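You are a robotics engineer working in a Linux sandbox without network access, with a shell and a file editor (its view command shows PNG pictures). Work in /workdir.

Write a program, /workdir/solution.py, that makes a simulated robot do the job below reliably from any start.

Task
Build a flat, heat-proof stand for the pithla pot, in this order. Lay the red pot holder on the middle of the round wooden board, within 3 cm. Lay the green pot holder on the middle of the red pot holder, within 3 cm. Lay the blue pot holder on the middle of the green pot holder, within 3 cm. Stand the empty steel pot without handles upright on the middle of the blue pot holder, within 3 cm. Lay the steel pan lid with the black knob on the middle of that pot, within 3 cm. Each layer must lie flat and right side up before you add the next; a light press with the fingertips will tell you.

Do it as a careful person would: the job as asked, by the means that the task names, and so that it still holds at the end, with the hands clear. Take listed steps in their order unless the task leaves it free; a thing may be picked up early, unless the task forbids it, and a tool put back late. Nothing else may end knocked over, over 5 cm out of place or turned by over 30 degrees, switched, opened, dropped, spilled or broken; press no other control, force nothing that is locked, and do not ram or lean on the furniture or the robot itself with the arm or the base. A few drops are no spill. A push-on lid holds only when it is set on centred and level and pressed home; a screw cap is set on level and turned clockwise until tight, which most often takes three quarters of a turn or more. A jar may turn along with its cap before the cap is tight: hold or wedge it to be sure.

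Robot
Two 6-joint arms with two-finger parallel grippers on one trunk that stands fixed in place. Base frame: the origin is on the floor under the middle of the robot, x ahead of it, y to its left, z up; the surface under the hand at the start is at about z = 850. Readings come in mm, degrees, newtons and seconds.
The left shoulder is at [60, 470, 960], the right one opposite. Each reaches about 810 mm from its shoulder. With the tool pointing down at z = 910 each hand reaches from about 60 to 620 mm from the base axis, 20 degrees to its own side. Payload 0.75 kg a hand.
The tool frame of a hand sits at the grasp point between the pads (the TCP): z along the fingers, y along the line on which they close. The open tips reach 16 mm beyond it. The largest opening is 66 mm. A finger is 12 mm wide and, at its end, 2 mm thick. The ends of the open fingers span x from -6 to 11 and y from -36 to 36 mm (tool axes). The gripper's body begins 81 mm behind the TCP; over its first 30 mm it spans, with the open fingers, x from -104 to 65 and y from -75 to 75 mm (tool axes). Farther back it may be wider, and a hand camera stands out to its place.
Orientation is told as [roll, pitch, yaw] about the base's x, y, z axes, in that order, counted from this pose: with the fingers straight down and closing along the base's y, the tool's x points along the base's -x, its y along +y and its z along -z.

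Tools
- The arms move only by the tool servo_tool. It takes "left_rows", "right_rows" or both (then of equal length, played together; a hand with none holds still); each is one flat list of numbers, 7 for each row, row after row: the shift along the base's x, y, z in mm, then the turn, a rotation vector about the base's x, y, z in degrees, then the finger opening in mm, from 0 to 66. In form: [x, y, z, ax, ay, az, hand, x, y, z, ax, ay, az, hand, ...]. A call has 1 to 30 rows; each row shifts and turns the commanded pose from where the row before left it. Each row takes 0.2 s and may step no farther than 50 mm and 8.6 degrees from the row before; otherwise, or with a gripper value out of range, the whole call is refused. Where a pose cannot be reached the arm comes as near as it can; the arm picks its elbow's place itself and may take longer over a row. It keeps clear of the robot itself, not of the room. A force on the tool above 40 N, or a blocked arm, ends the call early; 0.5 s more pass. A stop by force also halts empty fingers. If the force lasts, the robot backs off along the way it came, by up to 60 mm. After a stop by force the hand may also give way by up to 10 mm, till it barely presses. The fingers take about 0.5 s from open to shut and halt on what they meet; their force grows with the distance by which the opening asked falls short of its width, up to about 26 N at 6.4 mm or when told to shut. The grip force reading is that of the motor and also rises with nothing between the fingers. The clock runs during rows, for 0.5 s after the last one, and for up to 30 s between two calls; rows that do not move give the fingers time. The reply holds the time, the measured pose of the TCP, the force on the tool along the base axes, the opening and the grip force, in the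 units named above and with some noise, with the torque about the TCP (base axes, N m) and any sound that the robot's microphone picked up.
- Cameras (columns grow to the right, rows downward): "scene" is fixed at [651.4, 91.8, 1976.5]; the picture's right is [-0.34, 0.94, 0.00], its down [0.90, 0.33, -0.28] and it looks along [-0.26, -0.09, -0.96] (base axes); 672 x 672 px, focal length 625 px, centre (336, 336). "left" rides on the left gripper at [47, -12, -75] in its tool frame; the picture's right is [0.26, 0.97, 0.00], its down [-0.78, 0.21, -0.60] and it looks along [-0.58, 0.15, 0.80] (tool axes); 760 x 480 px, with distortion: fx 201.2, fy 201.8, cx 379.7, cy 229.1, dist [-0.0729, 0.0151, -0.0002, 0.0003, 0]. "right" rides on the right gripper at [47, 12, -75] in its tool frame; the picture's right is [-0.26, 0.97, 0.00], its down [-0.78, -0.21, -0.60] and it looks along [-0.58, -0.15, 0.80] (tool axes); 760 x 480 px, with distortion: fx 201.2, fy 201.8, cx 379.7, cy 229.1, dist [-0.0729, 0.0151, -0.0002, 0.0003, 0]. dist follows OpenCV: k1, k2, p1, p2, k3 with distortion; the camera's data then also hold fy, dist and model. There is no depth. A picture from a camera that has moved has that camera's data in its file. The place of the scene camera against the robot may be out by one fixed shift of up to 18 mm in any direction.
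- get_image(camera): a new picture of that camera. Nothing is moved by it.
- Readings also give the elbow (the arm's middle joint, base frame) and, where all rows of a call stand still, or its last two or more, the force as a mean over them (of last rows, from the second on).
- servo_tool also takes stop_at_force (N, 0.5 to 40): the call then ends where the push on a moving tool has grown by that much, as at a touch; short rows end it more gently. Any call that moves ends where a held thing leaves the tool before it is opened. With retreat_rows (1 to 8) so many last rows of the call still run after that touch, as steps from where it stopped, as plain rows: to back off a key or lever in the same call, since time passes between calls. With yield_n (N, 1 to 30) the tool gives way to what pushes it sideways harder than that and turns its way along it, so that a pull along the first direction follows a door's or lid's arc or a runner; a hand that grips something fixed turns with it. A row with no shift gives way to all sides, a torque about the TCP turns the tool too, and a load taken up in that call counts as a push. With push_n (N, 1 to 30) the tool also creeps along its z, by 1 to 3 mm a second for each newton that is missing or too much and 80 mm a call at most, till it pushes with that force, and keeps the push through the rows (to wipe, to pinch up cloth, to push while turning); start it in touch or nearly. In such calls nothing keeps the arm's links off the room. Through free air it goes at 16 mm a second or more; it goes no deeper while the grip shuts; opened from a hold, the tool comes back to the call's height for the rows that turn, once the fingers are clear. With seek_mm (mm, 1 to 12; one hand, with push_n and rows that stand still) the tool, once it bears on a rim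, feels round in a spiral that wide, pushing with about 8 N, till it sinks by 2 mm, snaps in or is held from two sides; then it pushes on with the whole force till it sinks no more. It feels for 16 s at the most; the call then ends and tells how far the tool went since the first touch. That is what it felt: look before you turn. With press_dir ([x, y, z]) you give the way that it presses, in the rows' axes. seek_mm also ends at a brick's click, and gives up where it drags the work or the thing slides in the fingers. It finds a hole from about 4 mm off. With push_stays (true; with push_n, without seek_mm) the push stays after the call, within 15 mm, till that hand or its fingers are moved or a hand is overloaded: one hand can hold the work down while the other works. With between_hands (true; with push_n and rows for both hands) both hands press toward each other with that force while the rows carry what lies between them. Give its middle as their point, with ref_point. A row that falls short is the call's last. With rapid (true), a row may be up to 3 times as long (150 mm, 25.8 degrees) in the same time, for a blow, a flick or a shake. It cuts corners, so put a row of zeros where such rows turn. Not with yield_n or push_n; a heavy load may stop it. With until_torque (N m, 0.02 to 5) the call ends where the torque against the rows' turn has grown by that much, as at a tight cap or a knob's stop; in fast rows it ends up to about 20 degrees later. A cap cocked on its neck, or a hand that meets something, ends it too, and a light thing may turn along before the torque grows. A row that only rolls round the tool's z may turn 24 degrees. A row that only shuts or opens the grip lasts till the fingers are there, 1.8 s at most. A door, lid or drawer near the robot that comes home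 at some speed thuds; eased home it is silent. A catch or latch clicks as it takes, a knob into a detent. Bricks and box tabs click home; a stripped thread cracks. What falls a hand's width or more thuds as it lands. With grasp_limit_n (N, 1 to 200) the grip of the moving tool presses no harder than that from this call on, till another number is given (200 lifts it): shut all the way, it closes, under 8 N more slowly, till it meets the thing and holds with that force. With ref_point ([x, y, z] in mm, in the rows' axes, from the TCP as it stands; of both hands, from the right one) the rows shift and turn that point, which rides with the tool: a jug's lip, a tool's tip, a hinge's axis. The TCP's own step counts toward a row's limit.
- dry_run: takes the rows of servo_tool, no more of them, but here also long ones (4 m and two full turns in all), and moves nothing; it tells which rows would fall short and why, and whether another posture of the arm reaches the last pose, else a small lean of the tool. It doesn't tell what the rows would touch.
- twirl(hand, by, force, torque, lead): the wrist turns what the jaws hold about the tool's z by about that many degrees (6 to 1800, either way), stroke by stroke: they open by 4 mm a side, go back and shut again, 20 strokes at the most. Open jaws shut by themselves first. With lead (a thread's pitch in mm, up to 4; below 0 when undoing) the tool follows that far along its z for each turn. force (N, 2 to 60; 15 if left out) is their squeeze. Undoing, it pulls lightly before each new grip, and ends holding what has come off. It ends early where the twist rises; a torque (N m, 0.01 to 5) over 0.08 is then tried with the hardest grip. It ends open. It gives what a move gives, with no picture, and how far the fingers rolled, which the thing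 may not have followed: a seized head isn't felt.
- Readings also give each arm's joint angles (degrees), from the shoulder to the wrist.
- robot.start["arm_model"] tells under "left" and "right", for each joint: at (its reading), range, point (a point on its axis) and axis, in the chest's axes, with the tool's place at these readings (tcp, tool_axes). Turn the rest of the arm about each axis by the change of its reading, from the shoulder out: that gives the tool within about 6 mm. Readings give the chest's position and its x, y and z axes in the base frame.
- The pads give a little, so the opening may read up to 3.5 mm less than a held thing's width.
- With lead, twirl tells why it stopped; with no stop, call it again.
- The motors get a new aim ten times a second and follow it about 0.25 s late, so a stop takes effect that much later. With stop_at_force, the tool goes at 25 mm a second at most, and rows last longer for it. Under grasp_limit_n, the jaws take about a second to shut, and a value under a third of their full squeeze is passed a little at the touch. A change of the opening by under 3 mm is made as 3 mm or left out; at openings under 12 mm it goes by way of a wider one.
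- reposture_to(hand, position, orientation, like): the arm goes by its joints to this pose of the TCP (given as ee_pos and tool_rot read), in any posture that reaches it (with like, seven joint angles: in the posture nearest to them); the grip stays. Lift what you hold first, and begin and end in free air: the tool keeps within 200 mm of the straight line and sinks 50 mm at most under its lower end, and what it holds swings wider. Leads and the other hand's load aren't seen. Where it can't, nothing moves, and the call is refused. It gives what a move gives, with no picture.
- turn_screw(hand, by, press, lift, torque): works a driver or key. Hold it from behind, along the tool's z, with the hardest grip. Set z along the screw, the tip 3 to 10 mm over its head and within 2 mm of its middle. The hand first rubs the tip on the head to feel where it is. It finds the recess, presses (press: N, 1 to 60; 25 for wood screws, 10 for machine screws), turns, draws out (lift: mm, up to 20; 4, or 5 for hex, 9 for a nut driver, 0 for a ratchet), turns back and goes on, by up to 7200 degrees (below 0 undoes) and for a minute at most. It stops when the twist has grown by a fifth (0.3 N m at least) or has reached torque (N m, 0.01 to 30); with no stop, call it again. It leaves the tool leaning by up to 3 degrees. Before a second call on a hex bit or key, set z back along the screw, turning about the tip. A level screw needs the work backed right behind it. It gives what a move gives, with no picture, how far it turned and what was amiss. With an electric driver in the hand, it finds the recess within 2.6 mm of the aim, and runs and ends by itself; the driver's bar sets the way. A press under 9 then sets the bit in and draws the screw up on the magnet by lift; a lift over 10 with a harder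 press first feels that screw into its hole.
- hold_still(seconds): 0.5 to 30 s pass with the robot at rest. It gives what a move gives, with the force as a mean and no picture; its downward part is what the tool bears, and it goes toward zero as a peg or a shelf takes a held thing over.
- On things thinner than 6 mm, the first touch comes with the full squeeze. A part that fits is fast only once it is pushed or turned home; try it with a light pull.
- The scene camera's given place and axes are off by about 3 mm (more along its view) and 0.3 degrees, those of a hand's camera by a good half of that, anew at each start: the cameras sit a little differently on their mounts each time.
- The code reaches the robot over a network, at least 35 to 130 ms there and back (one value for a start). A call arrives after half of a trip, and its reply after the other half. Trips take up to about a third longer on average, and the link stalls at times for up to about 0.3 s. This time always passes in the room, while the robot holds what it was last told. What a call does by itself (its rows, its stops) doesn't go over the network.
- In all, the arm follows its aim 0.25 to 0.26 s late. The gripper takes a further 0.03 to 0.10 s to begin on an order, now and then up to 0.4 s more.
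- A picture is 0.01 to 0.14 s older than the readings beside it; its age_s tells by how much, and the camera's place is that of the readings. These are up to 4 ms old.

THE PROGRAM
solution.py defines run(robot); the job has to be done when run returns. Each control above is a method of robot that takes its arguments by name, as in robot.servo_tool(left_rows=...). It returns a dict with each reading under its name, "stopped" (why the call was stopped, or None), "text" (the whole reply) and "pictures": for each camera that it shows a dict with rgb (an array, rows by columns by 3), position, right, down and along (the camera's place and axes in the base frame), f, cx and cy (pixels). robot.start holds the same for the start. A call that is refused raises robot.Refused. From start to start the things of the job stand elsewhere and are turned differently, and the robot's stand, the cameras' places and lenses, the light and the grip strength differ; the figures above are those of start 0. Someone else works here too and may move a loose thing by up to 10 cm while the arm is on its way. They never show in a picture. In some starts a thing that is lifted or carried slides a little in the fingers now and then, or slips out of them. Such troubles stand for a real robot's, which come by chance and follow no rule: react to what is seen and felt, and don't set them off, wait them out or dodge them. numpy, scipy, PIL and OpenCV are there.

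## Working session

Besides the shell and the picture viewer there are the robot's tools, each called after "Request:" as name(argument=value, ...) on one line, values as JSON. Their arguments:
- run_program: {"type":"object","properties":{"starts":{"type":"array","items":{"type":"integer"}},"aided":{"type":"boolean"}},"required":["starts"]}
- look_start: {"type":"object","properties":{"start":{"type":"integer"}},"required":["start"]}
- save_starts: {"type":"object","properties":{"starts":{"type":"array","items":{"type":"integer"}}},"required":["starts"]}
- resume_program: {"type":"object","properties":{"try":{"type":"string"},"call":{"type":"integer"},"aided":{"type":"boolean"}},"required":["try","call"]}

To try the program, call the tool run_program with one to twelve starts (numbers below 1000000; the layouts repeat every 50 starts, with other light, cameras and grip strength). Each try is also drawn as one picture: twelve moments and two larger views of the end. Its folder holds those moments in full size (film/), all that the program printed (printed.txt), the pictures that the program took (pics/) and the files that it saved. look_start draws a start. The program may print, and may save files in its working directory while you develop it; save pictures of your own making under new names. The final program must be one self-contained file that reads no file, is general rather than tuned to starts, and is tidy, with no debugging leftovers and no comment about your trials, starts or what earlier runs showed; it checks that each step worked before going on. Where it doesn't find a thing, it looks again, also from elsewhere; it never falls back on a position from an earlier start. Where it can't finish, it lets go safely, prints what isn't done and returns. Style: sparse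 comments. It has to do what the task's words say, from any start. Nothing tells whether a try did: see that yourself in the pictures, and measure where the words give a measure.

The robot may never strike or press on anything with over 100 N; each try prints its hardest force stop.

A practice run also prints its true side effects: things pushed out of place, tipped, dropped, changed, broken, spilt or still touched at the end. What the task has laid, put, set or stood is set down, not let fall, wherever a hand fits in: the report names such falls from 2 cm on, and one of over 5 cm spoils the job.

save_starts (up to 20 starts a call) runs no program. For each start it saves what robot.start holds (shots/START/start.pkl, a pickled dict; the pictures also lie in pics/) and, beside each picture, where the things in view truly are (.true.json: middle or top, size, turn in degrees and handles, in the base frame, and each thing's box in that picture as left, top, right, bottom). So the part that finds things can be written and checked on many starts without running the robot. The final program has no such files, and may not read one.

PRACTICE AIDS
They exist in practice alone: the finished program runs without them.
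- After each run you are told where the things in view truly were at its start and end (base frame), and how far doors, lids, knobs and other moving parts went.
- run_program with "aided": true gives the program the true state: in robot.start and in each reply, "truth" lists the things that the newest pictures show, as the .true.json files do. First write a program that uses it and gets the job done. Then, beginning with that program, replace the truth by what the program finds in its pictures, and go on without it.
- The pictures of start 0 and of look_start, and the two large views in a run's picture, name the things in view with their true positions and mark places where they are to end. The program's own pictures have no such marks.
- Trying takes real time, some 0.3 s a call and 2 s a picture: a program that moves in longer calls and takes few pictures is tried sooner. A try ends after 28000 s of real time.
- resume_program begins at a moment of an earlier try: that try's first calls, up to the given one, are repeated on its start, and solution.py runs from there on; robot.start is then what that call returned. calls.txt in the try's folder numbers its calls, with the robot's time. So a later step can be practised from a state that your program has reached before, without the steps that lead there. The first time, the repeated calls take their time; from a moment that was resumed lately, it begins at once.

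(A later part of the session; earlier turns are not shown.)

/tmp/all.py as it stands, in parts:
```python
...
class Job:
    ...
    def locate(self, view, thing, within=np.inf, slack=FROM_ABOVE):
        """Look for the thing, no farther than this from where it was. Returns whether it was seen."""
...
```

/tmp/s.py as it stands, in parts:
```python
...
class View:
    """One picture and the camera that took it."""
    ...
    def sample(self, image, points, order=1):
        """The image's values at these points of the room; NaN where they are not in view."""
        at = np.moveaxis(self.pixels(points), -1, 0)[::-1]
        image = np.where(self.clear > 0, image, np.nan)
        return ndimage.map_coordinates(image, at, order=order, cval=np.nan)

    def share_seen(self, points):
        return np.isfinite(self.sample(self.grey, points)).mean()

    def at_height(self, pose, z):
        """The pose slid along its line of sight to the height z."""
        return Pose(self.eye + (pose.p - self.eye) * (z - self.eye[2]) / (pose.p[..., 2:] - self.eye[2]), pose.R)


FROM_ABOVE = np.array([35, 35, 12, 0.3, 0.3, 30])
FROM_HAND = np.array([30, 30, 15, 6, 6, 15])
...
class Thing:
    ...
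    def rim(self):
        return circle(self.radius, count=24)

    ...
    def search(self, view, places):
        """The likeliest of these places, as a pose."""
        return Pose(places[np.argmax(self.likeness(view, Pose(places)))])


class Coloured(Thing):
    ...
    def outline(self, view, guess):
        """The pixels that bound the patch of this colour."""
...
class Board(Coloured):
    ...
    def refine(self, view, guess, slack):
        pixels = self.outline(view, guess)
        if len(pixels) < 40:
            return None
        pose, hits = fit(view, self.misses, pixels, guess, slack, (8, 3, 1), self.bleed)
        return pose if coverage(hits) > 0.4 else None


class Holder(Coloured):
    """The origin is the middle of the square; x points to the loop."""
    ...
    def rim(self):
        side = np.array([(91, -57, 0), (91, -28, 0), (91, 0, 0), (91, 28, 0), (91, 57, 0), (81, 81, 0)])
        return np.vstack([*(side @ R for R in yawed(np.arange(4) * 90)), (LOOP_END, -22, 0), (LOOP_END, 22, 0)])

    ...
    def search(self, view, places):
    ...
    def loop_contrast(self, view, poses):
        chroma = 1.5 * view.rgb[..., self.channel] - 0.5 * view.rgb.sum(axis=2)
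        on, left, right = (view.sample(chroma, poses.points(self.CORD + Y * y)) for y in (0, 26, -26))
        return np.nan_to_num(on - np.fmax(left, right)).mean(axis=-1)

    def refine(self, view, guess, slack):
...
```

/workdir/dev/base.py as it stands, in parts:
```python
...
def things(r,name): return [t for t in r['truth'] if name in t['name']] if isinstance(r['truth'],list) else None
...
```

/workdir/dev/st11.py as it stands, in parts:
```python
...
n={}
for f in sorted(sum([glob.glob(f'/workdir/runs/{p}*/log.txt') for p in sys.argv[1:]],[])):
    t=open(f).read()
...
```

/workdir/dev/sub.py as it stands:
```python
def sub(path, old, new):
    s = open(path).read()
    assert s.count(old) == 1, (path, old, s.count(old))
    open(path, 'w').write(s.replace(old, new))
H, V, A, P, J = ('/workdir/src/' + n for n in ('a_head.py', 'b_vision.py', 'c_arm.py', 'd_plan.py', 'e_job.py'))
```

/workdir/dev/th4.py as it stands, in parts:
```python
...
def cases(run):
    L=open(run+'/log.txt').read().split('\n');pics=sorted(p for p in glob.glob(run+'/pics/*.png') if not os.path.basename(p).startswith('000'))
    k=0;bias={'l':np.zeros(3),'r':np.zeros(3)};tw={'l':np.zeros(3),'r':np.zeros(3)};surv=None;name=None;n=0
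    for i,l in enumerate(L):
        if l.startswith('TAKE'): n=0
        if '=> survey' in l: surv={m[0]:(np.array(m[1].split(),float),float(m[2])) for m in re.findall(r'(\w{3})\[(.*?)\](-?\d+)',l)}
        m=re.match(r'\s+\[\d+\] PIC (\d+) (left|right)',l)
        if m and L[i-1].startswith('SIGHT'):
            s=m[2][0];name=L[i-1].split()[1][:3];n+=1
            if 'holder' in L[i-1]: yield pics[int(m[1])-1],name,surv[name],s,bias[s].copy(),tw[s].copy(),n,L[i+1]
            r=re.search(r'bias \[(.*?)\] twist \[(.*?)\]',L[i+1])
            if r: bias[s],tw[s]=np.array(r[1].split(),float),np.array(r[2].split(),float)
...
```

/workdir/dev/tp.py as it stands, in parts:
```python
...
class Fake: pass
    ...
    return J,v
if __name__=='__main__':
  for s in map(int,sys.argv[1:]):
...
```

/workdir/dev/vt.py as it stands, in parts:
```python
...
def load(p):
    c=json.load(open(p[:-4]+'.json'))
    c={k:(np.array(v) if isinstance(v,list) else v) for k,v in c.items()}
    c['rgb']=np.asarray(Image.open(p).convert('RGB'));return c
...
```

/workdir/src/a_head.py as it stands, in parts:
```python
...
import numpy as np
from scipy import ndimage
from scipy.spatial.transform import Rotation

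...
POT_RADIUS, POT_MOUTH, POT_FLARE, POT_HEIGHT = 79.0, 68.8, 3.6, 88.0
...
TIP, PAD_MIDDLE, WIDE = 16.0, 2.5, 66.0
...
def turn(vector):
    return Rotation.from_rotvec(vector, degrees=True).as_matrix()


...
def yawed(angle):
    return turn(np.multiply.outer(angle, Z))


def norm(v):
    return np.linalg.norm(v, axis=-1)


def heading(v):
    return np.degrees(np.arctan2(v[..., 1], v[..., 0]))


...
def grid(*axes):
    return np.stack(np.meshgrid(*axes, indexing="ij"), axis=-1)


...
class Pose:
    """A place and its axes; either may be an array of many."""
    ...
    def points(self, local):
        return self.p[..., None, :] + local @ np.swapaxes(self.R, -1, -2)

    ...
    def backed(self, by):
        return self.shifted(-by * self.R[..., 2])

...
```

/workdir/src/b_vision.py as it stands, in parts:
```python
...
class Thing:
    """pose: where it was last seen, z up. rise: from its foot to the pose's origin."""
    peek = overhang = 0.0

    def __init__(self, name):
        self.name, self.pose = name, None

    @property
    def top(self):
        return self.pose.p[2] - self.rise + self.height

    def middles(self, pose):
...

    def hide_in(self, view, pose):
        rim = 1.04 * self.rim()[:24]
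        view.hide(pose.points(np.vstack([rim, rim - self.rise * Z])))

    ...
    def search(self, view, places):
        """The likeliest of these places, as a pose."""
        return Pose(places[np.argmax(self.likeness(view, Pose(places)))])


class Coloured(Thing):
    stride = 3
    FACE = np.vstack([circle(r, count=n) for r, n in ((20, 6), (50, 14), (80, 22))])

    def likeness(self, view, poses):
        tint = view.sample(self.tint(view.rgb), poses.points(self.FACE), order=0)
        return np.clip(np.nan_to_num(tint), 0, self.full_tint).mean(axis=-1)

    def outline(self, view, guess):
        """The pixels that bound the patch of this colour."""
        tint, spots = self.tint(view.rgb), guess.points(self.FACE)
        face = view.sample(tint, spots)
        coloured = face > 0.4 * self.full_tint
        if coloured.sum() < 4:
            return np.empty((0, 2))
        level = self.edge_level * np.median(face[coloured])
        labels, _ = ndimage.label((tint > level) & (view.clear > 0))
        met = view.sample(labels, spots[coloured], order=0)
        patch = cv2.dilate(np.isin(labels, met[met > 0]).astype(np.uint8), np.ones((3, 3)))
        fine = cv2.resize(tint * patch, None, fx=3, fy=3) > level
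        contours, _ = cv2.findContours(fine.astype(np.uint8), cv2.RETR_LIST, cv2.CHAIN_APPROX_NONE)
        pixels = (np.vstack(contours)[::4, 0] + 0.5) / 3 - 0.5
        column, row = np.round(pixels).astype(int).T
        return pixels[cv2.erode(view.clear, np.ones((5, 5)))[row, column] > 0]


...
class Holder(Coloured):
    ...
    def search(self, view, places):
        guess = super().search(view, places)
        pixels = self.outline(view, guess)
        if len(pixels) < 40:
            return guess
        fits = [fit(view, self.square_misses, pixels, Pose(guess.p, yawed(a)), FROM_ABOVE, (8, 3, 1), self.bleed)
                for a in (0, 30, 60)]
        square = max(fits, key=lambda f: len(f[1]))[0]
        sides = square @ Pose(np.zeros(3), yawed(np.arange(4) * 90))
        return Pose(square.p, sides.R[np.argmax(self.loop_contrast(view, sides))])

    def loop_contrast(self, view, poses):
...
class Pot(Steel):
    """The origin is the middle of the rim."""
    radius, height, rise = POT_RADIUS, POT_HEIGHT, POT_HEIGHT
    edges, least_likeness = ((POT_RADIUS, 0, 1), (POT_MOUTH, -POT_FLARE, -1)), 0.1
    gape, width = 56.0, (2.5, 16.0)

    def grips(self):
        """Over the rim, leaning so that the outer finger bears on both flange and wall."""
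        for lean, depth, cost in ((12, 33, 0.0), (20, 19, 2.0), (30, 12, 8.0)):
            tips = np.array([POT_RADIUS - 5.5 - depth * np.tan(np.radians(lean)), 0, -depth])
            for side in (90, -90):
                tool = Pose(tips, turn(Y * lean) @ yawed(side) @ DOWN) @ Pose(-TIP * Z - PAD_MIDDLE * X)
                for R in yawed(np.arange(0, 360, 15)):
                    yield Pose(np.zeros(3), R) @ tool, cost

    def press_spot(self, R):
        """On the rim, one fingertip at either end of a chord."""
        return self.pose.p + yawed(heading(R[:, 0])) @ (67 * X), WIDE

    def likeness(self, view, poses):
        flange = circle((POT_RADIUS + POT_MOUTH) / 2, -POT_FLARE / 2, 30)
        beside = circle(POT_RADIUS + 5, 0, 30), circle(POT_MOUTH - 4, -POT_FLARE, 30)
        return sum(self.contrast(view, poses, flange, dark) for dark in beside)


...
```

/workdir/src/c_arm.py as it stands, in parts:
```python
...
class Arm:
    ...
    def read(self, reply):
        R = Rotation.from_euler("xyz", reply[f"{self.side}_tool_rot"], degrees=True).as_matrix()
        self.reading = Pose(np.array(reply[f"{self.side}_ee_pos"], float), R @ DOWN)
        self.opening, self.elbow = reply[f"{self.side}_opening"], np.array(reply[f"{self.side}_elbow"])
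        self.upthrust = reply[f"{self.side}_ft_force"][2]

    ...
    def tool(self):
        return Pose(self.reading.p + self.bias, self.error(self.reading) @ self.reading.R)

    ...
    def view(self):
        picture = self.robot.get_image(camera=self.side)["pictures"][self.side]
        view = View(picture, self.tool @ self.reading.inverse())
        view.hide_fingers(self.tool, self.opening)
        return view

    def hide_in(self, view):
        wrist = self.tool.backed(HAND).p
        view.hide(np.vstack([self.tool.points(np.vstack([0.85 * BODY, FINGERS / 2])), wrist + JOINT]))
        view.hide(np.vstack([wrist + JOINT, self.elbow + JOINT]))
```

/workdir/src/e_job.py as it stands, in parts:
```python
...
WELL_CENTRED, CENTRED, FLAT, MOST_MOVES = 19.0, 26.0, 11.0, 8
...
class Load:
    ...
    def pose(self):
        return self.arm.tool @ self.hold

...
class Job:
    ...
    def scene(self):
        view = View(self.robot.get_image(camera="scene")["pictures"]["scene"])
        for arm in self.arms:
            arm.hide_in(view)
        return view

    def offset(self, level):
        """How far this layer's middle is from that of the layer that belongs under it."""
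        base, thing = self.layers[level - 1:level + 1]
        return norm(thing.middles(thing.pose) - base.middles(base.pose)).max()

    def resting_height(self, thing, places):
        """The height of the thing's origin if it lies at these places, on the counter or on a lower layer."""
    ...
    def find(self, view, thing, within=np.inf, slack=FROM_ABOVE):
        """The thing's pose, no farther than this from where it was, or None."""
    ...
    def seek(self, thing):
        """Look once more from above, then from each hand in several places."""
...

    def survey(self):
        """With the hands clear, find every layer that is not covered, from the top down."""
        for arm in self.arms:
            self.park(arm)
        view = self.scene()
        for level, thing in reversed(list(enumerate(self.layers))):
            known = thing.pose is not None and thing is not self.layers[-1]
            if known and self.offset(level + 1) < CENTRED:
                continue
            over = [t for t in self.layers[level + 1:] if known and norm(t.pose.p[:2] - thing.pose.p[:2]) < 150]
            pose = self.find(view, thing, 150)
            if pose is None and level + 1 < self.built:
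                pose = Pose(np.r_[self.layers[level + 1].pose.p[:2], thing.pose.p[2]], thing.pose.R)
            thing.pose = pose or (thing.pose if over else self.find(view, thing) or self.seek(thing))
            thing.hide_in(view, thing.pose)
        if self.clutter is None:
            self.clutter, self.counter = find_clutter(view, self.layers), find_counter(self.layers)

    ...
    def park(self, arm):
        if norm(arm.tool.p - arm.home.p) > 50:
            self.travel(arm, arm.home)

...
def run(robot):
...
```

```bash
cd /workdir && ls runs/020_start51/pics | sed -n 1,16p | tr '\n' ' '; echo; cat dev/vt.py | head -30; cat dev/hv.py | head -20; python3 -c "
import json;print(json.load(open('runs/020_start51/pics/'+sorted(f for f in __import__('os').listdir('runs/020_start51/pics') if f.endswith('scene.json'))[5])).keys())"
```

```text
000_left.json 000_left.png 000_right.json 000_right.png 000_scene.json 000_scene.png 004_scene.json 004_scene.png 007_left.json 007_left.png 021_scene.json 021_scene.png 023_left.json 023_left.png 027_left.json 027_left.png 
import json,glob,numpy as np,cv2
from PIL import Image
def load(p):
    c=json.load(open(p[:-4]+'.json'))
    c={k:(np.array(v) if isinstance(v,list) else v) for k,v in c.items()}
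    c['rgb']=np.asarray(Image.open(p).convert('RGB'));return c
def truth(s): return json.load(open(f'/workdir/shots/{s}/pics/000_scene.true.json'))['things']
from vt import *
import time,pickle,sys
exec(''.join(open(f).read() for f in sorted(glob.glob('/workdir/src/*.py'))))
np.set_printoptions(precision=1,suppress=True,linewidth=170)
def handview(path,opening):
    c=load(path);s=1 if 'right' in path else -1
    A=np.array([[-0.26*s,0.97,0],[-0.78,-0.21*s,-0.6],[-0.58,-0.15*s,0.8]])
    W=np.array([c['right'],c['down'],c['along']]);U,_,V=np.linalg.svd(W.T@A);R=U@V
    tool=Pose(c['position']-R@[47,12*s,-75],R);v=View(c);v.hide_fingers(tool,opening);return v,tool
def draw(v,th,pose,col=(255,255,0)):
    im=((v.rgb/255)**0.7*255).astype('uint8').copy();im[v.clear==0]//=2
    rings=[circle(r,z,200) for r,z,_ in th.edges] if isinstance(th,Steel) else [th.rim()]
    for ring in rings:
        for p in v.pixels(pose.points(ring)): cv2.circle(im,tuple(np.round(p).astype(int).tolist()),1 if len(ring)>99 else 2,col,-1 if len(ring)<99 else 0)
    return im
dict_keys(['position', 'right', 'down', 'along', 'f', 'cx', 'cy', 'age_s'])
```

```bash
cd /workdir && cat > dev/tc.py <<'E'
from tp import *
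import re,os
from multiprocessing import Pool
np.set_printoptions(precision=2,suppress=True,linewidth=170)
def surveys(run):
    L=open(run+'/log.txt').read().split('\n');pics=sorted(p for p in glob.glob(run+'/pics/*.png') if not os.path.basename(p).startswith('000'))
    for i,l in enumerate(L):
        if '=> survey' in l:
            m=re.match(r'\s+\[\d+\] PIC (\d+) scene',L[i-1])
            if m: yield pics[int(m[1])-1],[Pose(np.array(a.split(),float),yawed(float(b))) for _,a,b in re.findall(r'(\w{3})\[(.*?)\](-?\d+)',l)][:6]
def job():
    r=Fake();r.start=pickle.load(open('/workdir/shots/0/start.pkl','rb'));J=Job(r)
    for a in J.arms: a.reading=a.home;a.elbow=np.array([20,470*a.sign,1260.])
    return J
def one(run):
    out=[]
    for path,poses in surveys(run):
        J=job();v=View(load(path))
        for a in J.arms: a.hide_in(v)
        for t,p in zip(J.layers,poses): t.pose=p
        for level,t in reversed(list(enumerate(J.layers))):
            if level<4 and J.offset(level+1)<26:
                depth=sum(J.offset(k)<26 for k in range(level+1,6))
                px=t.outline(v,t.pose);seen=v.share_seen(t.pose.points(t.rim()))
                p=t.refine(v,t.pose,FROM_ABOVE)
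                g=J.find(v,t,150)
                d=lambda q: np.nan if q is None else norm((v.at_height(q,t.pose.p[2]).p-t.pose.p)[:2])
                out.append((level,depth,seen,len(px),d(p),d(g),path[14:]))
            t.hide_in(v,t.pose)
    return out
if __name__=='__main__':
    runs=sorted(sum([glob.glob(f'/workdir/runs/{p}*') for p in sys.argv[1:]],[]))
    with Pool(2) as p: R=sum(p.map(one,runs),[])
    pickle.dump(R,open('/tmp/tc.pkl','wb'))
    for key in sorted({r[:2] for r in R}):
        S=[r for r in R if r[:2]==key];a=np.array([r[2:6] for r in S])
        f=lambda c: f"{np.isfinite(c).mean():.2f} {np.nanpercentile(c,[50,90,100]) if np.isfinite(c).any() else ''}"
        print(key,len(S),'seen',np.percentile(a[:,0],[10,50,90]),'local',f(a[:,2]),'global',f(a[:,3]))
E
cd dev && time OMP_NUM_THREADS=1 python3 tc.py 017
```

```text
(0, np.int64(1)) 29 seen [0.67 0.71 0.75] local 0.00  global 0.62 [1.57 2.51 3.3 ]
(0, np.int64(2)) 29 seen [0.38 0.5  0.54] local 0.00  global 0.00 
(0, np.int64(3)) 29 seen [0.21 0.33 0.38] local 0.00  global 0.00 
(0, np.int64(4)) 25 seen [0.17 0.29 0.38] local 0.00  global 0.00 
(0, np.int64(5)) 25 seen [0.   0.12 0.25] local 0.00  global 0.00 
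(1, np.int64(1)) 29 seen [0.31 0.35 0.42] local 0.00  global 0.00 
(1, np.int64(2)) 29 seen [0.15 0.23 0.35] local 0.00  global 0.00 
(1, np.int64(3)) 25 seen [0.12 0.15 0.31] local 0.00  global 0.00 
(1, np.int64(4)) 25 seen [0.   0.08 0.15] local 0.00  global 0.00 
(2, np.int64(1)) 29 seen [0.14 0.42 0.5 ] local 0.00  global 0.00 
(2, np.int64(2)) 25 seen [0.15 0.31 0.38] local 0.00  global 0.00 
(2, np.int64(3)) 25 seen [0.   0.04 0.12] local 0.00  global 0.00 
(3, np.int64(1)) 25 seen [0.62 0.65 0.73] local 0.80 [1.7  5.01 8.93] global 0.92 [1.65 5.32 8.97]
(3, np.int64(2)) 25 seen [0.   0.08 0.15] local 0.00  global 0.00 
real	0m24.845s
user	0m47.949s
sys	0m0.423s
```

```bash
cd /workdir && cat > dev/st12.py <<'E'
import re,glob,sys,numpy as np
n={}
for f in sorted(sum([glob.glob(f'/workdir/runs/{p}*/log.txt') for p in sys.argv[1:]],[])):
    t=open(f).read()
    for blk in t.split('\nLAY ')[1:]:
        name=blk.split('\n')[0];blk=blk.split('\nSURVEY')[0]
        ms=re.findall(r'MEASURE_HOLD\n\s+\[(\d+)\] PIC \d+ \w+ truth \[(.*?)\] yaw \S+ tilt (\d+).*\n\s+=> measure_hold hold \[(.*?)\] lean \[(.*?)\] pose \[(.*?)\] op (\S+)',blk)
        if len(ms)<2: continue
        k=name.split()[-1];same=ms[0][3]==ms[1][3];n.setdefault(k,[]).append(same)
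        if same: print(f.split('/')[-2],re.search('=> choose (.*?)\[',blk)[1],ms[1][0],'tilt',ms[1][2],ms[0][6],ms[1][6])
print({k:(len(v),sum(v)) for k,v in n.items()})
E
python3 dev/st12.py 015 016 017 020 2>/dev/null; grep -h "PIC.*truth" runs/017_start33/log.txt | sed -n 3,7p
```

```text
015_start11 blue  left cost 2 lean 0 camx 1.0 stack  258 tilt 1 17.0 17.0
015_start14 blue  right cost 15 lean 0 camx 1.0 relay  184 tilt 2 17.1 17.1
015_start14 blue  right cost 9 lean 15 camx 1.0 stack  229 tilt 2 17.1 17.1
015_start15 red p left cost 4 lean 0 camx 1.0 stack  41 tilt 1 17.3 17.3
015_start15 green right cost 9 lean 0 camx -1.0 relay  115 tilt 1 17.3 17.3
015_start15 green left cost 4 lean 0 camx 1.0 stack  151 tilt 0 17.3 17.3
015_start15 blue  right cost 8 lean 15 camx 1.0 stack  212 tilt 1 17.3 17.3
015_start15 pan l left cost 2 lean 20 camx -0.8 stack  324 tilt 2 31.0 31.0
015_start17 green right cost 10 lean 0 camx 1.0 stack  105 tilt 2 17.2 17.2
015_start19 green right cost 6 lean 0 camx 1.0 stack  112 tilt 4 17.0 17.0
015_start20 green left cost 3 lean 0 camx 1.0 stack  128 tilt 1 17.4 17.4
015_start20 blue  right cost 17 lean 15 camx 1.0 relay  196 tilt 1 14.5 14.5
015_start20 blue  left cost 4 lean 0 camx 1.0 stack  237 tilt 0 17.4 17.4
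015_start22 green right cost 8 lean 15 camx 1.0 stack  111 tilt 1 17.2 17.2
015_start31 red p left cost 5 lean 0 camx 1.0 stack  41 tilt 1 17.2 17.2
015_start31 green right cost 11 lean 0 camx 1.0 relay  104 tilt 3 17.2 17.2
015_start31 green left cost 2 lean 0 camx 1.0 stack  142 tilt 1 17.2 17.2
015_start31 blue  left cost 3 lean 0 camx 1.0 stack  252 tilt 1 17.2 17.2
015_start38 red p left cost 3 lean 0 camx 1.0 stack  42 tilt 1 17.1 17.1
015_start38 green left cost 4 lean 0 camx 1.0 stack  137 tilt 1 17.1 17.1
015_start38 blue  right cost 21 lean 0 camx 1.0 relay  209 tilt 2 17.1 17.1
015_start38 blue  left cost 4 lean 0 camx 1.0 stack  257 tilt 1 17.1 17.1
015_start8 red p left cost 1 lean 0 camx 1.0 stack  66 tilt 0 17.4 17.4
015_start8 green right cost 11 lean 15 camx 1.0 stack  138 tilt 4 17.4 17.4
016_start16 red p left cost 1 lean 0 camx 1.0 stack  41 tilt 1 16.9 16.9
016_start16 green right cost 8 lean 15 camx 1.0 stack  161 tilt 4 17.2 17.2
016_start17 blue  right cost 8 lean 15 camx 1.0 stack  286 tilt 4 17.2 17.2
016_start17 steel right cost 10 lean 30 camx 0.7 stack  347 tilt 8 7.9 6.9
016_start22 green right cost 9 lean 15 camx 1.0 stack  115 tilt 2 17.1 17.1
016_start24 green right cost 7 lean 15 camx 1.0 stack  109 tilt 1 17.1 17.1
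016_start25 green left cost 7 lean 15 camx 1.0 stack  175 tilt 1 17.1 17.1
016_start30 green left cost 7 lean 15 camx 1.0 stack  157 tilt 1 17.2 17.2
016_start30 blue  left cost 7 lean 0 camx 1.0 stack  284 tilt 0 17.1 17.1
016_start30 steel left cost 4 lean 12 camx 0.9 stack  378 tilt 0 4.3 4.3
016_start32 pan l left cost 3 lean 20 camx -0.7 stack  290 tilt 3 29.1 29.1
016_start33 red p left cost 4 lean 0 camx 1.0 stack  82 tilt 0 17.1 17.1
016_start33 green right cost 14 lean 15 camx -1.0 relay  144 tilt 2 17.2 17.2
016_start33 green left cost 3 lean 0 camx 1.0 stack  183 tilt 1 17.3 17.3
016_start33 blue  right cost 10 lean 0 camx 1.0 relay  248 tilt 1 17.3 17.3
016_start35 green right cost 9 lean 15 camx 1.0 stack  105 tilt 1 17.3 17.3
016_start37 red p left cost 5 lean 0 camx 1.0 stack  44 tilt 1 17.4 17.4
016_start37 green right cost 7 lean 15 camx 1.0 stack  155 tilt 5 17.4 17.4
016_start9 green left cost 7 lean 15 camx 1.0 stack  154 tilt 1 17.2 17.2
016_start9 blue  right cost 14 lean 0 camx 1.0 relay  219 tilt 1 17.2 17.2
016_start9 blue  left cost 8 lean 15 camx 1.0 stack  259 tilt 0 17.2 17.2
017_start21 green right cost 5 lean 0 camx 1.0 stack  100 tilt 4 17.0 17.0
017_start23 green right cost 7 lean 0 camx 1.0 stack  108 tilt 4 17.4 17.4
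017_start26 blue  right cost 7 lean 0 camx 1.0 stack  174 tilt 2 17.1 17.1
017_start27 green right cost 7 lean 0 camx 1.0 stack  103 tilt 2 17.2 17.2
017_start27 blue  right cost 7 lean 15 camx 1.0 stack  170 tilt 3 17.2 17.2
017_start27 pan l left cost 3 lean 20 camx -0.7 stack  276 tilt 2 30.8 30.8
017_start28 red p left cost 3 lean 0 camx 1.0 stack  47 tilt 0 17.5 17.5
017_start28 green right cost 7 lean 0 camx 1.0 stack  108 tilt 4 17.1 17.1
017_start28 pan l left cost 5 lean 35 camx -0.4 stack  276 tilt 2 30.8 30.8
017_start28 pan l left cost 2 lean 35 camx -0.2 stack  317 tilt 3 31.2 31.2
017_start29 green right cost 15 lean 0 camx 1.0 relay  114 tilt 4 17.2 17.2
017_start29 green left cost 2 lean 0 camx 1.0 stack  155 tilt 1 17.2 17.2
017_start29 blue  left cost 3 lean 0 camx 1.0 stack  283 tilt 1 17.2 17.2
017_start30 green left cost 7 lean 15 camx 1.0 stack  154 tilt 1 17.2 17.2
017_start30 blue  right cost 18 lean 15 camx 1.0 relay  224 tilt 4 17.2 17.2
017_start30 blue  left cost 4 lean 0 camx 1.0 stack  263 tilt 1 17.1 17.1
017_start33 red p left cost 7 lean 0 camx 1.0 stack  50 tilt 0 17.3 17.3
017_start33 green right cost 15 lean 15 camx -1.0 relay  113 tilt 4 17.3 17.3
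017_start33 green left cost 3 lean 0 camx 1.0 stack  153 tilt 1 17.1 17.1
017_start36 pan l left cost 4 lean 35 camx -0.6 stack  289 tilt 2 30.9 30.9
017_start39 blue  left cost 3 lean 0 camx 1.0 stack  271 tilt 1 17.0 17.0
017_start39 pan l left cost 3 lean 20 camx -0.9 stack  455 tilt 7 30.7 30.7
020_start51 green left cost 4 lean 0 camx 1.0 stack  147 tilt 9 17.1 16.9
020_start51 blue  left cost 4 lean 0 camx 1.0 stack  261 tilt 2 17.3 17.3
020_start53 green left cost 3 lean 0 camx -1.0 stack  113 tilt 1 13.4 13.4
020_start54 blue  right cost 9 lean 15 camx 1.0 stack  240 tilt 7 17.1 17.1
020_start54 steel left cost 2 lean 12 camx 0.9 stack  336 tilt 31 5.6 6.8
020_start54 steel left cost 0 lean 12 camx 0.3 stack  534 tilt 10 5.3 5.3
020_start55 green right cost 16 lean 0 camx 1.0 relay  119 tilt 3 17.4 17.4
020_start55 green left cost 8 lean 15 camx 1.0 stack  159 tilt 1 17.4 17.4
020_start55 blue  left cost 8 lean 15 camx 1.0 stack  274 tilt 0 17.2 17.2
020_start55 pan l left cost 2 lean 20 camx -0.8 stack  384 tilt 2 30.7 30.7
020_start56 green right cost 16 lean 0 camx 1.0 relay  115 tilt 3 17.4 17.4
020_start56 green left cost 7 lean 15 camx 1.0 stack  156 tilt 1 17.3 17.3
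020_start56 pan l left cost 2 lean 20 camx -0.8 stack  335 tilt 2 30.9 30.9
020_start57 blue  right cost 13 lean 15 camx 1.0 stack  241 tilt 2 17.2 17.2
020_start60 pan l left cost 4 lean 35 camx -0.7 stack  273 tilt 3 30.8 30.8
020_start62 blue  left cost 7 lean 15 camx 1.0 stack  260 tilt 0 17.0 17.0
020_start63 blue  right cost 10 lean 15 camx 1.0 stack  172 tilt 1 17.1 17.1
020_start63 pan l left cost 2 lean 20 camx -0.8 stack  285 tilt 1 30.7 30.7
020_start64 green right cost 11 lean 15 camx 1.0 stack  104 tilt 3 17.3 17.3
020_start64 blue  left cost 9 lean 15 camx 1.0 stack  214 tilt 1 17.2 17.2
{'holder': (187, 72), 'pot': (82, 4), 'lid': (47, 11)}
  [23] PIC 4 left truth [333.0, 447.0, 856.0] yaw 100.0 tilt 0 z [850.0, 862.0]
  [25] PIC 5 left truth [333.0, 447.0, 856.0] yaw 100.0 tilt 0 z [850.0, 862.0]
  [27] PIC 6 left truth [333.0, 447.0, 856.0] yaw 100.0 tilt 0 z [850.0, 862.0]
  [46] PIC 7 left truth [332.0, 448.0, 883.0] yaw 101.0 tilt 1 z [875.0, 892.0]
  [47] PIC 8 scene truth [332.0, 448.0, 883.0] yaw 101.0 tilt 1 z [875.0, 892.0]
```

```bash
cd /workdir && cat > dev/tl.py <<'E'
from tc import *
def one(run):
    out=[];L=open(run+'/log.txt').read().split('\n');pics=sorted(p for p in glob.glob(run+'/pics/*.png') if not os.path.basename(p).startswith('000'));cur=None
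    for i,l in enumerate(L):
        if l.startswith('LAY'): cur=l.split()[1]
        if '=> survey' in l and cur in ('red','green','blue'):
            m=re.match(r'\s+\[\d+\] PIC (\d+) scene truth \[(.*?)\] yaw (\S+)',L[i-1])
            if not m: continue
            k='rgb'.index(cur[0]);a,b=re.findall(r'\w{3}\[(.*?)\](-?\d+)',l)[k+1];p=Pose(np.array(a.split(),float),yawed(float(b)))
            T=np.array(m[2].split(','),float)
            if abs(T[2]-p.p[2])>5: continue
            v=View(load(pics[int(m[1])-1]));th=Holder(cur,k)
            sides=p@Pose(np.zeros(3),yawed(np.arange(4)*90));c=th.loop_contrast(v,sides)
            t=int(round(((float(m[3])+90-float(b))%360)/90))%4
            out.append((cur,p.p[2]>860,c[t],np.delete(c,t).max(),run[14:]));cur=None
    return out
if __name__=='__main__':
    runs=sorted(sum([glob.glob(f'/workdir/runs/{p}*') for p in sys.argv[1:]],[]))
    R=sum(map(one,runs),[])
    for key in sorted({r[:2] for r in R}):
        S=[r for r in R if r[:2]==key];a=np.array([r[2:4] for r in S])
        print(key,len(S),'true',np.percentile(a[:,0],[0,10,50]),'other',np.percentile(a[:,1],[50,90,100]),'margin',np.sort(a[:,0]-a[:,1])[:5])
E
cd dev && python3 tl.py 015 016 017 020
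```

```text
('blue', np.False_) 26 true [12.91 24.54 28.6 ] other [-0.25  0.09  0.35] margin [12.88 23.97 24.5  24.62 25.55]
('blue', np.True_) 40 true [24.73 32.84 39.19] other [-1.79  1.94  6.55] margin [29.65 29.98 31.55 32.37 33.9 ]
('green', np.False_) 28 true [ 9.61 13.38 16.66] other [-0.1   0.08  0.18] margin [ 9.55 12.52 13.48 13.67 14.29]
('green', np.True_) 37 true [ 4.71  6.98 10.09] other [-8.01  0.54  1.5 ] margin [6.08 8.96 9.02 9.26 9.55]
('red', np.False_) 6 true [29.02 31.4  36.89] other [-0.24  0.16  0.41] margin [29.39 33.9  35.79 38.04 38.55]
('red', np.True_) 47 true [0.74 3.51 5.79] other [4.02 5.47 6.56] margin [-4.15 -4.1  -2.03 -1.36 -1.22]
```

```bash
cd /workdir && cp -r src src_bak_020 && cd dev && python3 - <<'E'
from sub import *
sub(V, '''        return Pose(square.p, sides.R[np.argmax(self.loop_contrast(view, sides))])
''', '''        as_before = 0 if self.pose is None else sides.R[:, :, 0] @ self.pose.R[:, 0] > 0.7
        return Pose(square.p, sides.R[np.argmax(self.loop_contrast(view, sides) + 6 * as_before)])
''')
sub(V, '''    peek = overhang = 0.0
''', '''    peek = overhang = sag = 0.0
''')
sub(V, '''    def hide_in(self, view, pose):
''', '''    def overlaps(self, other):
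        return other.distance(other.pose, self.pose.points(self.underside)).min() < -15

    def hide_in(self, view, pose):
''')
sub(V, '''        return Pose(places[np.argmax(self.likeness(view, Pose(places)))])


class Coloured''', '''        return Pose(places[np.argmax(self.likeness(view, Pose(places)))])

    def glimpse(self, view):
        """Its rough pose, by what shows of it under other things."""
        return self.pose

    def sags(self, view, tool, pose):
        """Whether it has slid to the fingertips and hangs from them."""
        return False


class Coloured''')
sub(V, '''    def outline(self, view, guess):
''', '''    def glimpse(self, view):
        steps = np.arange(-280, 281, 4.0)
        places = self.pose.p + grid(steps, steps, [0])[:, :, 0]
        tint, distance = view.sample(self.tint(view.rgb), places), self.distance(self.pose, places)
        shown = tint > 0.5 * self.full_tint
        votes = signal.correlate(shown - 0.3 * (tint < 0.1 * self.full_tint), 1.0 * (distance < 0), "same")
        best = places.reshape(-1, 3)[np.argmax(votes - norm(places - self.pose.p) / 10)]
        stray = shown & (distance > 15) & (self.distance(Pose(best, self.pose.R), places) < 0)
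        return Pose(best, self.pose.R) if np.count_nonzero(stray) > 20 else self.pose

    def outline(self, view, guess):
''')
sub(H, "from scipy import ndimage\n", "from scipy import ndimage, signal\n")
sub(V, '''    gape, width = 56.0, (2.5, 16.0)
''', '''    gape, width, sag = 56.0, (2.5, 16.0), 70.0
''')
sub(V, '''    def likeness(self, view, poses):
        flange =''', '''    def sags(self, view, tool, pose):
        tips = tool.backed(-TIP).p
        inward = yawed(heading(pose.p - tips))
        for tilt in (20, 35, 50):
            R = inward @ turn(Y * tilt)
            seen = self.refine(view, Pose(tips + R @ (POT_MOUTH * X), R), FROM_HAND / 2)
            if seen is not None and norm(seen.lean) > 15:
                return True
        return False

    def likeness(self, view, poses):
        flange =''')
E
cat > tg.py <<'E'
from tc import *
def one(run):
    out=[]
    for path,poses in surveys(run):
        J=job();v=View(load(path))
        for a in J.arms: a.hide_in(v)
        for t,p in zip(J.layers,poses): t.pose=p
        for level,t in reversed(list(enumerate(J.layers))):
            if any(norm(u.pose.p[:2]-t.pose.p[:2])<150 for u in J.layers[level+1:]):
                g=t.glimpse(v);f=J.find(v,t,150) if level==4 else None
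                stray=0
                if level<4:
                    steps=np.arange(-280,281,4.0);places=t.pose.p+grid(steps,steps,[0])[:,:,0]
                    d=t.distance(t.pose,places);stray=((v.sample(t.tint(v.rgb),places)>0.5*t.full_tint)&(d>15)&(d<60)).sum()
                if g is not t.pose or f is not None or stray>8: print(path[14:],t.name,t.pose.p,'->',g.p,'stray',stray,f and f.p,flush=True)
                out.append(1)
            t.hide_in(v,t.pose)
    return out
if __name__=='__main__':
    runs=sorted(sum([glob.glob(f'/workdir/runs/{p}*') for p in sys.argv[1:]],[]))
    with Pool(2) as p: R=sum(p.map(one,runs),[])
    print(len(R))
E
OMP_NUM_THREADS=1 python3 tg.py 016 017 020 | cut -c1-150 | head -50
```

```text
016_start30/pics/203_scene.png red pot holder [363.9 165.4 878. ] -> [363.9 165.4 878. ] stray 15 None
016_start30/pics/222_scene.png red pot holder [363.9 165.4 878. ] -> [363.9 165.4 878. ] stray 15 None
016_start30/pics/233_scene.png red pot holder [363.9 165.4 878. ] -> [363.9 165.4 878. ] stray 15 None
016_start30/pics/284_scene.png red pot holder [363.9 165.4 878. ] -> [363.9 165.4 878. ] stray 15 None
016_start30/pics/336_scene.png red pot holder [363.9 165.4 878. ] -> [363.9 165.4 878. ] stray 18 None
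016_start30/pics/356_scene.png red pot holder [363.9 165.4 878. ] -> [363.9 165.4 878. ] stray 18 None
016_start30/pics/395_scene.png red pot holder [363.9 165.4 878. ] -> [363.9 165.4 878. ] stray 18 None
016_start30/pics/432_scene.png red pot holder [363.9 165.4 878. ] -> [363.9 165.4 878. ] stray 18 None
016_start30/pics/451_scene.png red pot holder [363.9 165.4 878. ] -> [363.9 165.4 878. ] stray 18 None
016_start17/pics/221_scene.png red pot holder [362.9 105.9 878. ] -> [362.9 105.9 878. ] stray 15 None
016_start17/pics/241_scene.png red pot holder [362.9 105.9 878. ] -> [362.9 105.9 878. ] stray 19 None
016_start17/pics/287_scene.png red pot holder [362.9 105.9 878. ] -> [362.9 105.9 878. ] stray 19 None
016_start17/pics/343_scene.png red pot holder [362.9 105.9 878. ] -> [362.9 105.9 878. ] stray 10 None
016_start17/pics/362_scene.png red pot holder [362.9 105.9 878. ] -> [362.9 105.9 878. ] stray 14 None
016_start17/pics/412_scene.png red pot holder [362.9 105.9 878. ] -> [362.9 105.9 878. ] stray 12 None
016_start17/pics/431_scene.png red pot holder [362.9 105.9 878. ] -> [362.9 105.9 878. ] stray 12 None
016_start33/pics/228_scene.png red pot holder [369.1 165.2 878. ] -> [369.1 165.2 878. ] stray 24 None
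016_start33/pics/248_scene.png red pot holder [369.1 165.2 878. ] -> [369.1 165.2 878. ] stray 24 None
016_start33/pics/293_scene.png red pot holder [369.1 165.2 878. ] -> [369.1 165.2 878. ] stray 24 None
016_start33/pics/344_scene.png red pot holder [369.1 165.2 878. ] -> [369.1 165.2 878. ] stray 13 None
016_start33/pics/366_scene.png red pot holder [369.1 165.2 878. ] -> [369.1 165.2 878. ] stray 13 None
016_start33/pics/401_scene.png red pot holder [369.1 165.2 878. ] -> [369.1 165.2 878. ] stray 14 None
016_start33/pics/438_scene.png red pot holder [369.1 165.2 878. ] -> [369.1 165.2 878. ] stray 9 None
016_start33/pics/457_scene.png red pot holder [369.1 165.2 878. ] -> [369.1 165.2 878. ] stray 11 None
017_start30/pics/221_scene.png red pot holder [364.6 163.9 878. ] -> [364.6 163.9 878. ] stray 10 None
017_start30/pics/266_scene.png red pot holder [364.6 163.9 878. ] -> [364.6 163.9 878. ] stray 10 None
017_start30/pics/315_scene.png red pot holder [364.6 163.9 878. ] -> [364.6 163.9 878. ] stray 12 None
017_start30/pics/335_scene.png red pot holder [364.6 163.9 878. ] -> [364.6 163.9 878. ] stray 15 None
017_start30/pics/378_scene.png red pot holder [364.6 163.9 878. ] -> [364.6 163.9 878. ] stray 16 None
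017_start30/pics/420_scene.png red pot holder [364.6 163.9 878. ] -> [364.6 163.9 878. ] stray 15 None
017_start30/pics/438_scene.png red pot holder [364.6 163.9 878. ] -> [364.6 163.9 878. ] stray 11 None
017_start34/pics/196_scene.png red pot holder [369.4 119.7 878. ] -> [369.4 119.7 878. ] stray 10 None
017_start34/pics/216_scene.png red pot holder [369.4 119.7 878. ] -> [369.4 119.7 878. ] stray 10 None
017_start34/pics/237_scene.png red pot holder [369.4 119.7 878. ] -> [369.4 119.7 878. ] stray 11 None
017_start34/pics/311_scene.png red pot holder [369.4 119.7 878. ] -> [369.4 119.7 878. ] stray 11 None
017_start34/pics/350_scene.png red pot holder [369.4 119.7 878. ] -> [369.4 119.7 878. ] stray 10 None
017_start34/pics/402_scene.png red pot holder [369.4 119.7 878. ] -> [369.4 119.7 878. ] stray 10 None
017_start34/pics/422_scene.png red pot holder [369.4 119.7 878. ] -> [369.4 119.7 878. ] stray 10 None
020_start53/pics/411_scene.png steel pot [357.7 204.5 991.5] -> [357.7 204.5 991.5] stray 0 [433.16 181.74 991.5 ]
020_start54/pics/392_scene.png blue pot holder [368.2 134.9 899. ] -> [392.2 286.9 899. ] stray 597 None
020_start54/pics/392_scene.png green pot holder [365.7 122.5 888.5] -> [365.7 122.5 888.5] stray 55 None
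020_start54/pics/431_scene.png blue pot holder [368.2 134.9 899. ] -> [392.2 286.9 899. ] stray 594 None
020_start54/pics/431_scene.png green pot holder [365.7 122.5 888.5] -> [365.7 122.5 888.5] stray 54 None
020_start54/pics/473_scene.png blue pot holder [368.2 134.9 899. ] -> [392.2 286.9 899. ] stray 596 None
020_start54/pics/473_scene.png green pot holder [365.7 122.5 888.5] -> [365.7 122.5 888.5] stray 55 None
020_start54/pics/517_scene.png blue pot holder [368.2 134.9 899. ] -> [392.2 286.9 899. ] stray 596 None
020_start54/pics/517_scene.png green pot holder [365.7 122.5 888.5] -> [365.7 122.5 888.5] stray 54 None
020_start54/pics/597_scene.png blue pot holder [368.2 134.9 899. ] -> [396.2 286.9 899. ] stray 595 None
020_start54/pics/597_scene.png green pot holder [365.7 122.5 888.5] -> [365.7 122.5 888.5] stray 46 None
020_start54/pics/649_scene.png green pot holder [391.6 297.  888.5] -> [391.6 257.  888.5] stray 48 None
```

```bash
cd /workdir/dev && python3 - <<'E'
from sub import *
sub(V, "np.count_nonzero(stray) > 20", "np.count_nonzero(stray) > 30")
sub(J, '''    def survey(self):
        """With the hands clear, find every layer that is not covered, from the top down."""
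        for arm in self.arms:
            self.park(arm)
        view = self.scene()
        for level, thing in reversed(list(enumerate(self.layers))):
            known = thing.pose is not None and thing is not self.layers[-1]
            if known and self.offset(level + 1) < CENTRED:
                continue
            over = [t for t in self.layers[level + 1:] if known and norm(t.pose.p[:2] - thing.pose.p[:2]) < 150]
            pose = self.find(view, thing, 150)
            if pose is None and level + 1 < self.built:
                pose = Pose(np.r_[self.layers[level + 1].pose.p[:2], thing.pose.p[2]], thing.pose.R)
            thing.pose = pose or (thing.pose if over else self.find(view, thing) or self.seek(thing))
            thing.hide_in(view, thing.pose)
        if self.clutter is None:
''', '''    def locate(self, view, level):
        """A layer's pose, given those of the layers that may lie on it."""
        thing, upper = self.layers[level], self.layers[level + 1:]
        if thing.pose is None:
            return self.find(view, thing) or self.seek(thing)
        cover = min((norm(other.pose.p[:2] - thing.pose.p[:2]) for other in upper), default=np.inf)
        if cover > 150:
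            return self.find(view, thing, 150) or self.find(view, thing) or self.seek(thing)
        if cover > 2 * CENTRED:
            return self.find(view, thing, 200) or thing.glimpse(view)
        return thing.glimpse(view)

    def survey(self):
        """With the hands clear, find every layer from the top down."""
        for arm in self.arms:
            self.park(arm)
        view = self.scene()
        for level, thing in reversed(list(enumerate(self.layers))):
            thing.pose = self.locate(view, level)
            thing.hide_in(view, thing.pose)
        for thing in self.layers:
            thing.pose = view.at_height(thing.pose, self.resting_height(thing, thing.pose.p))
        if self.clutter is None:
''')
E
grep -n "offset" /workdir/src/e_job.py
```

```text
59:    def offset(self, level):
319:        while self.built > 1 and self.offset(self.built - 1) > CENTRED:
327:        elif self.offset(self.built) < tolerance and self.lies_flat(thing, base):
```

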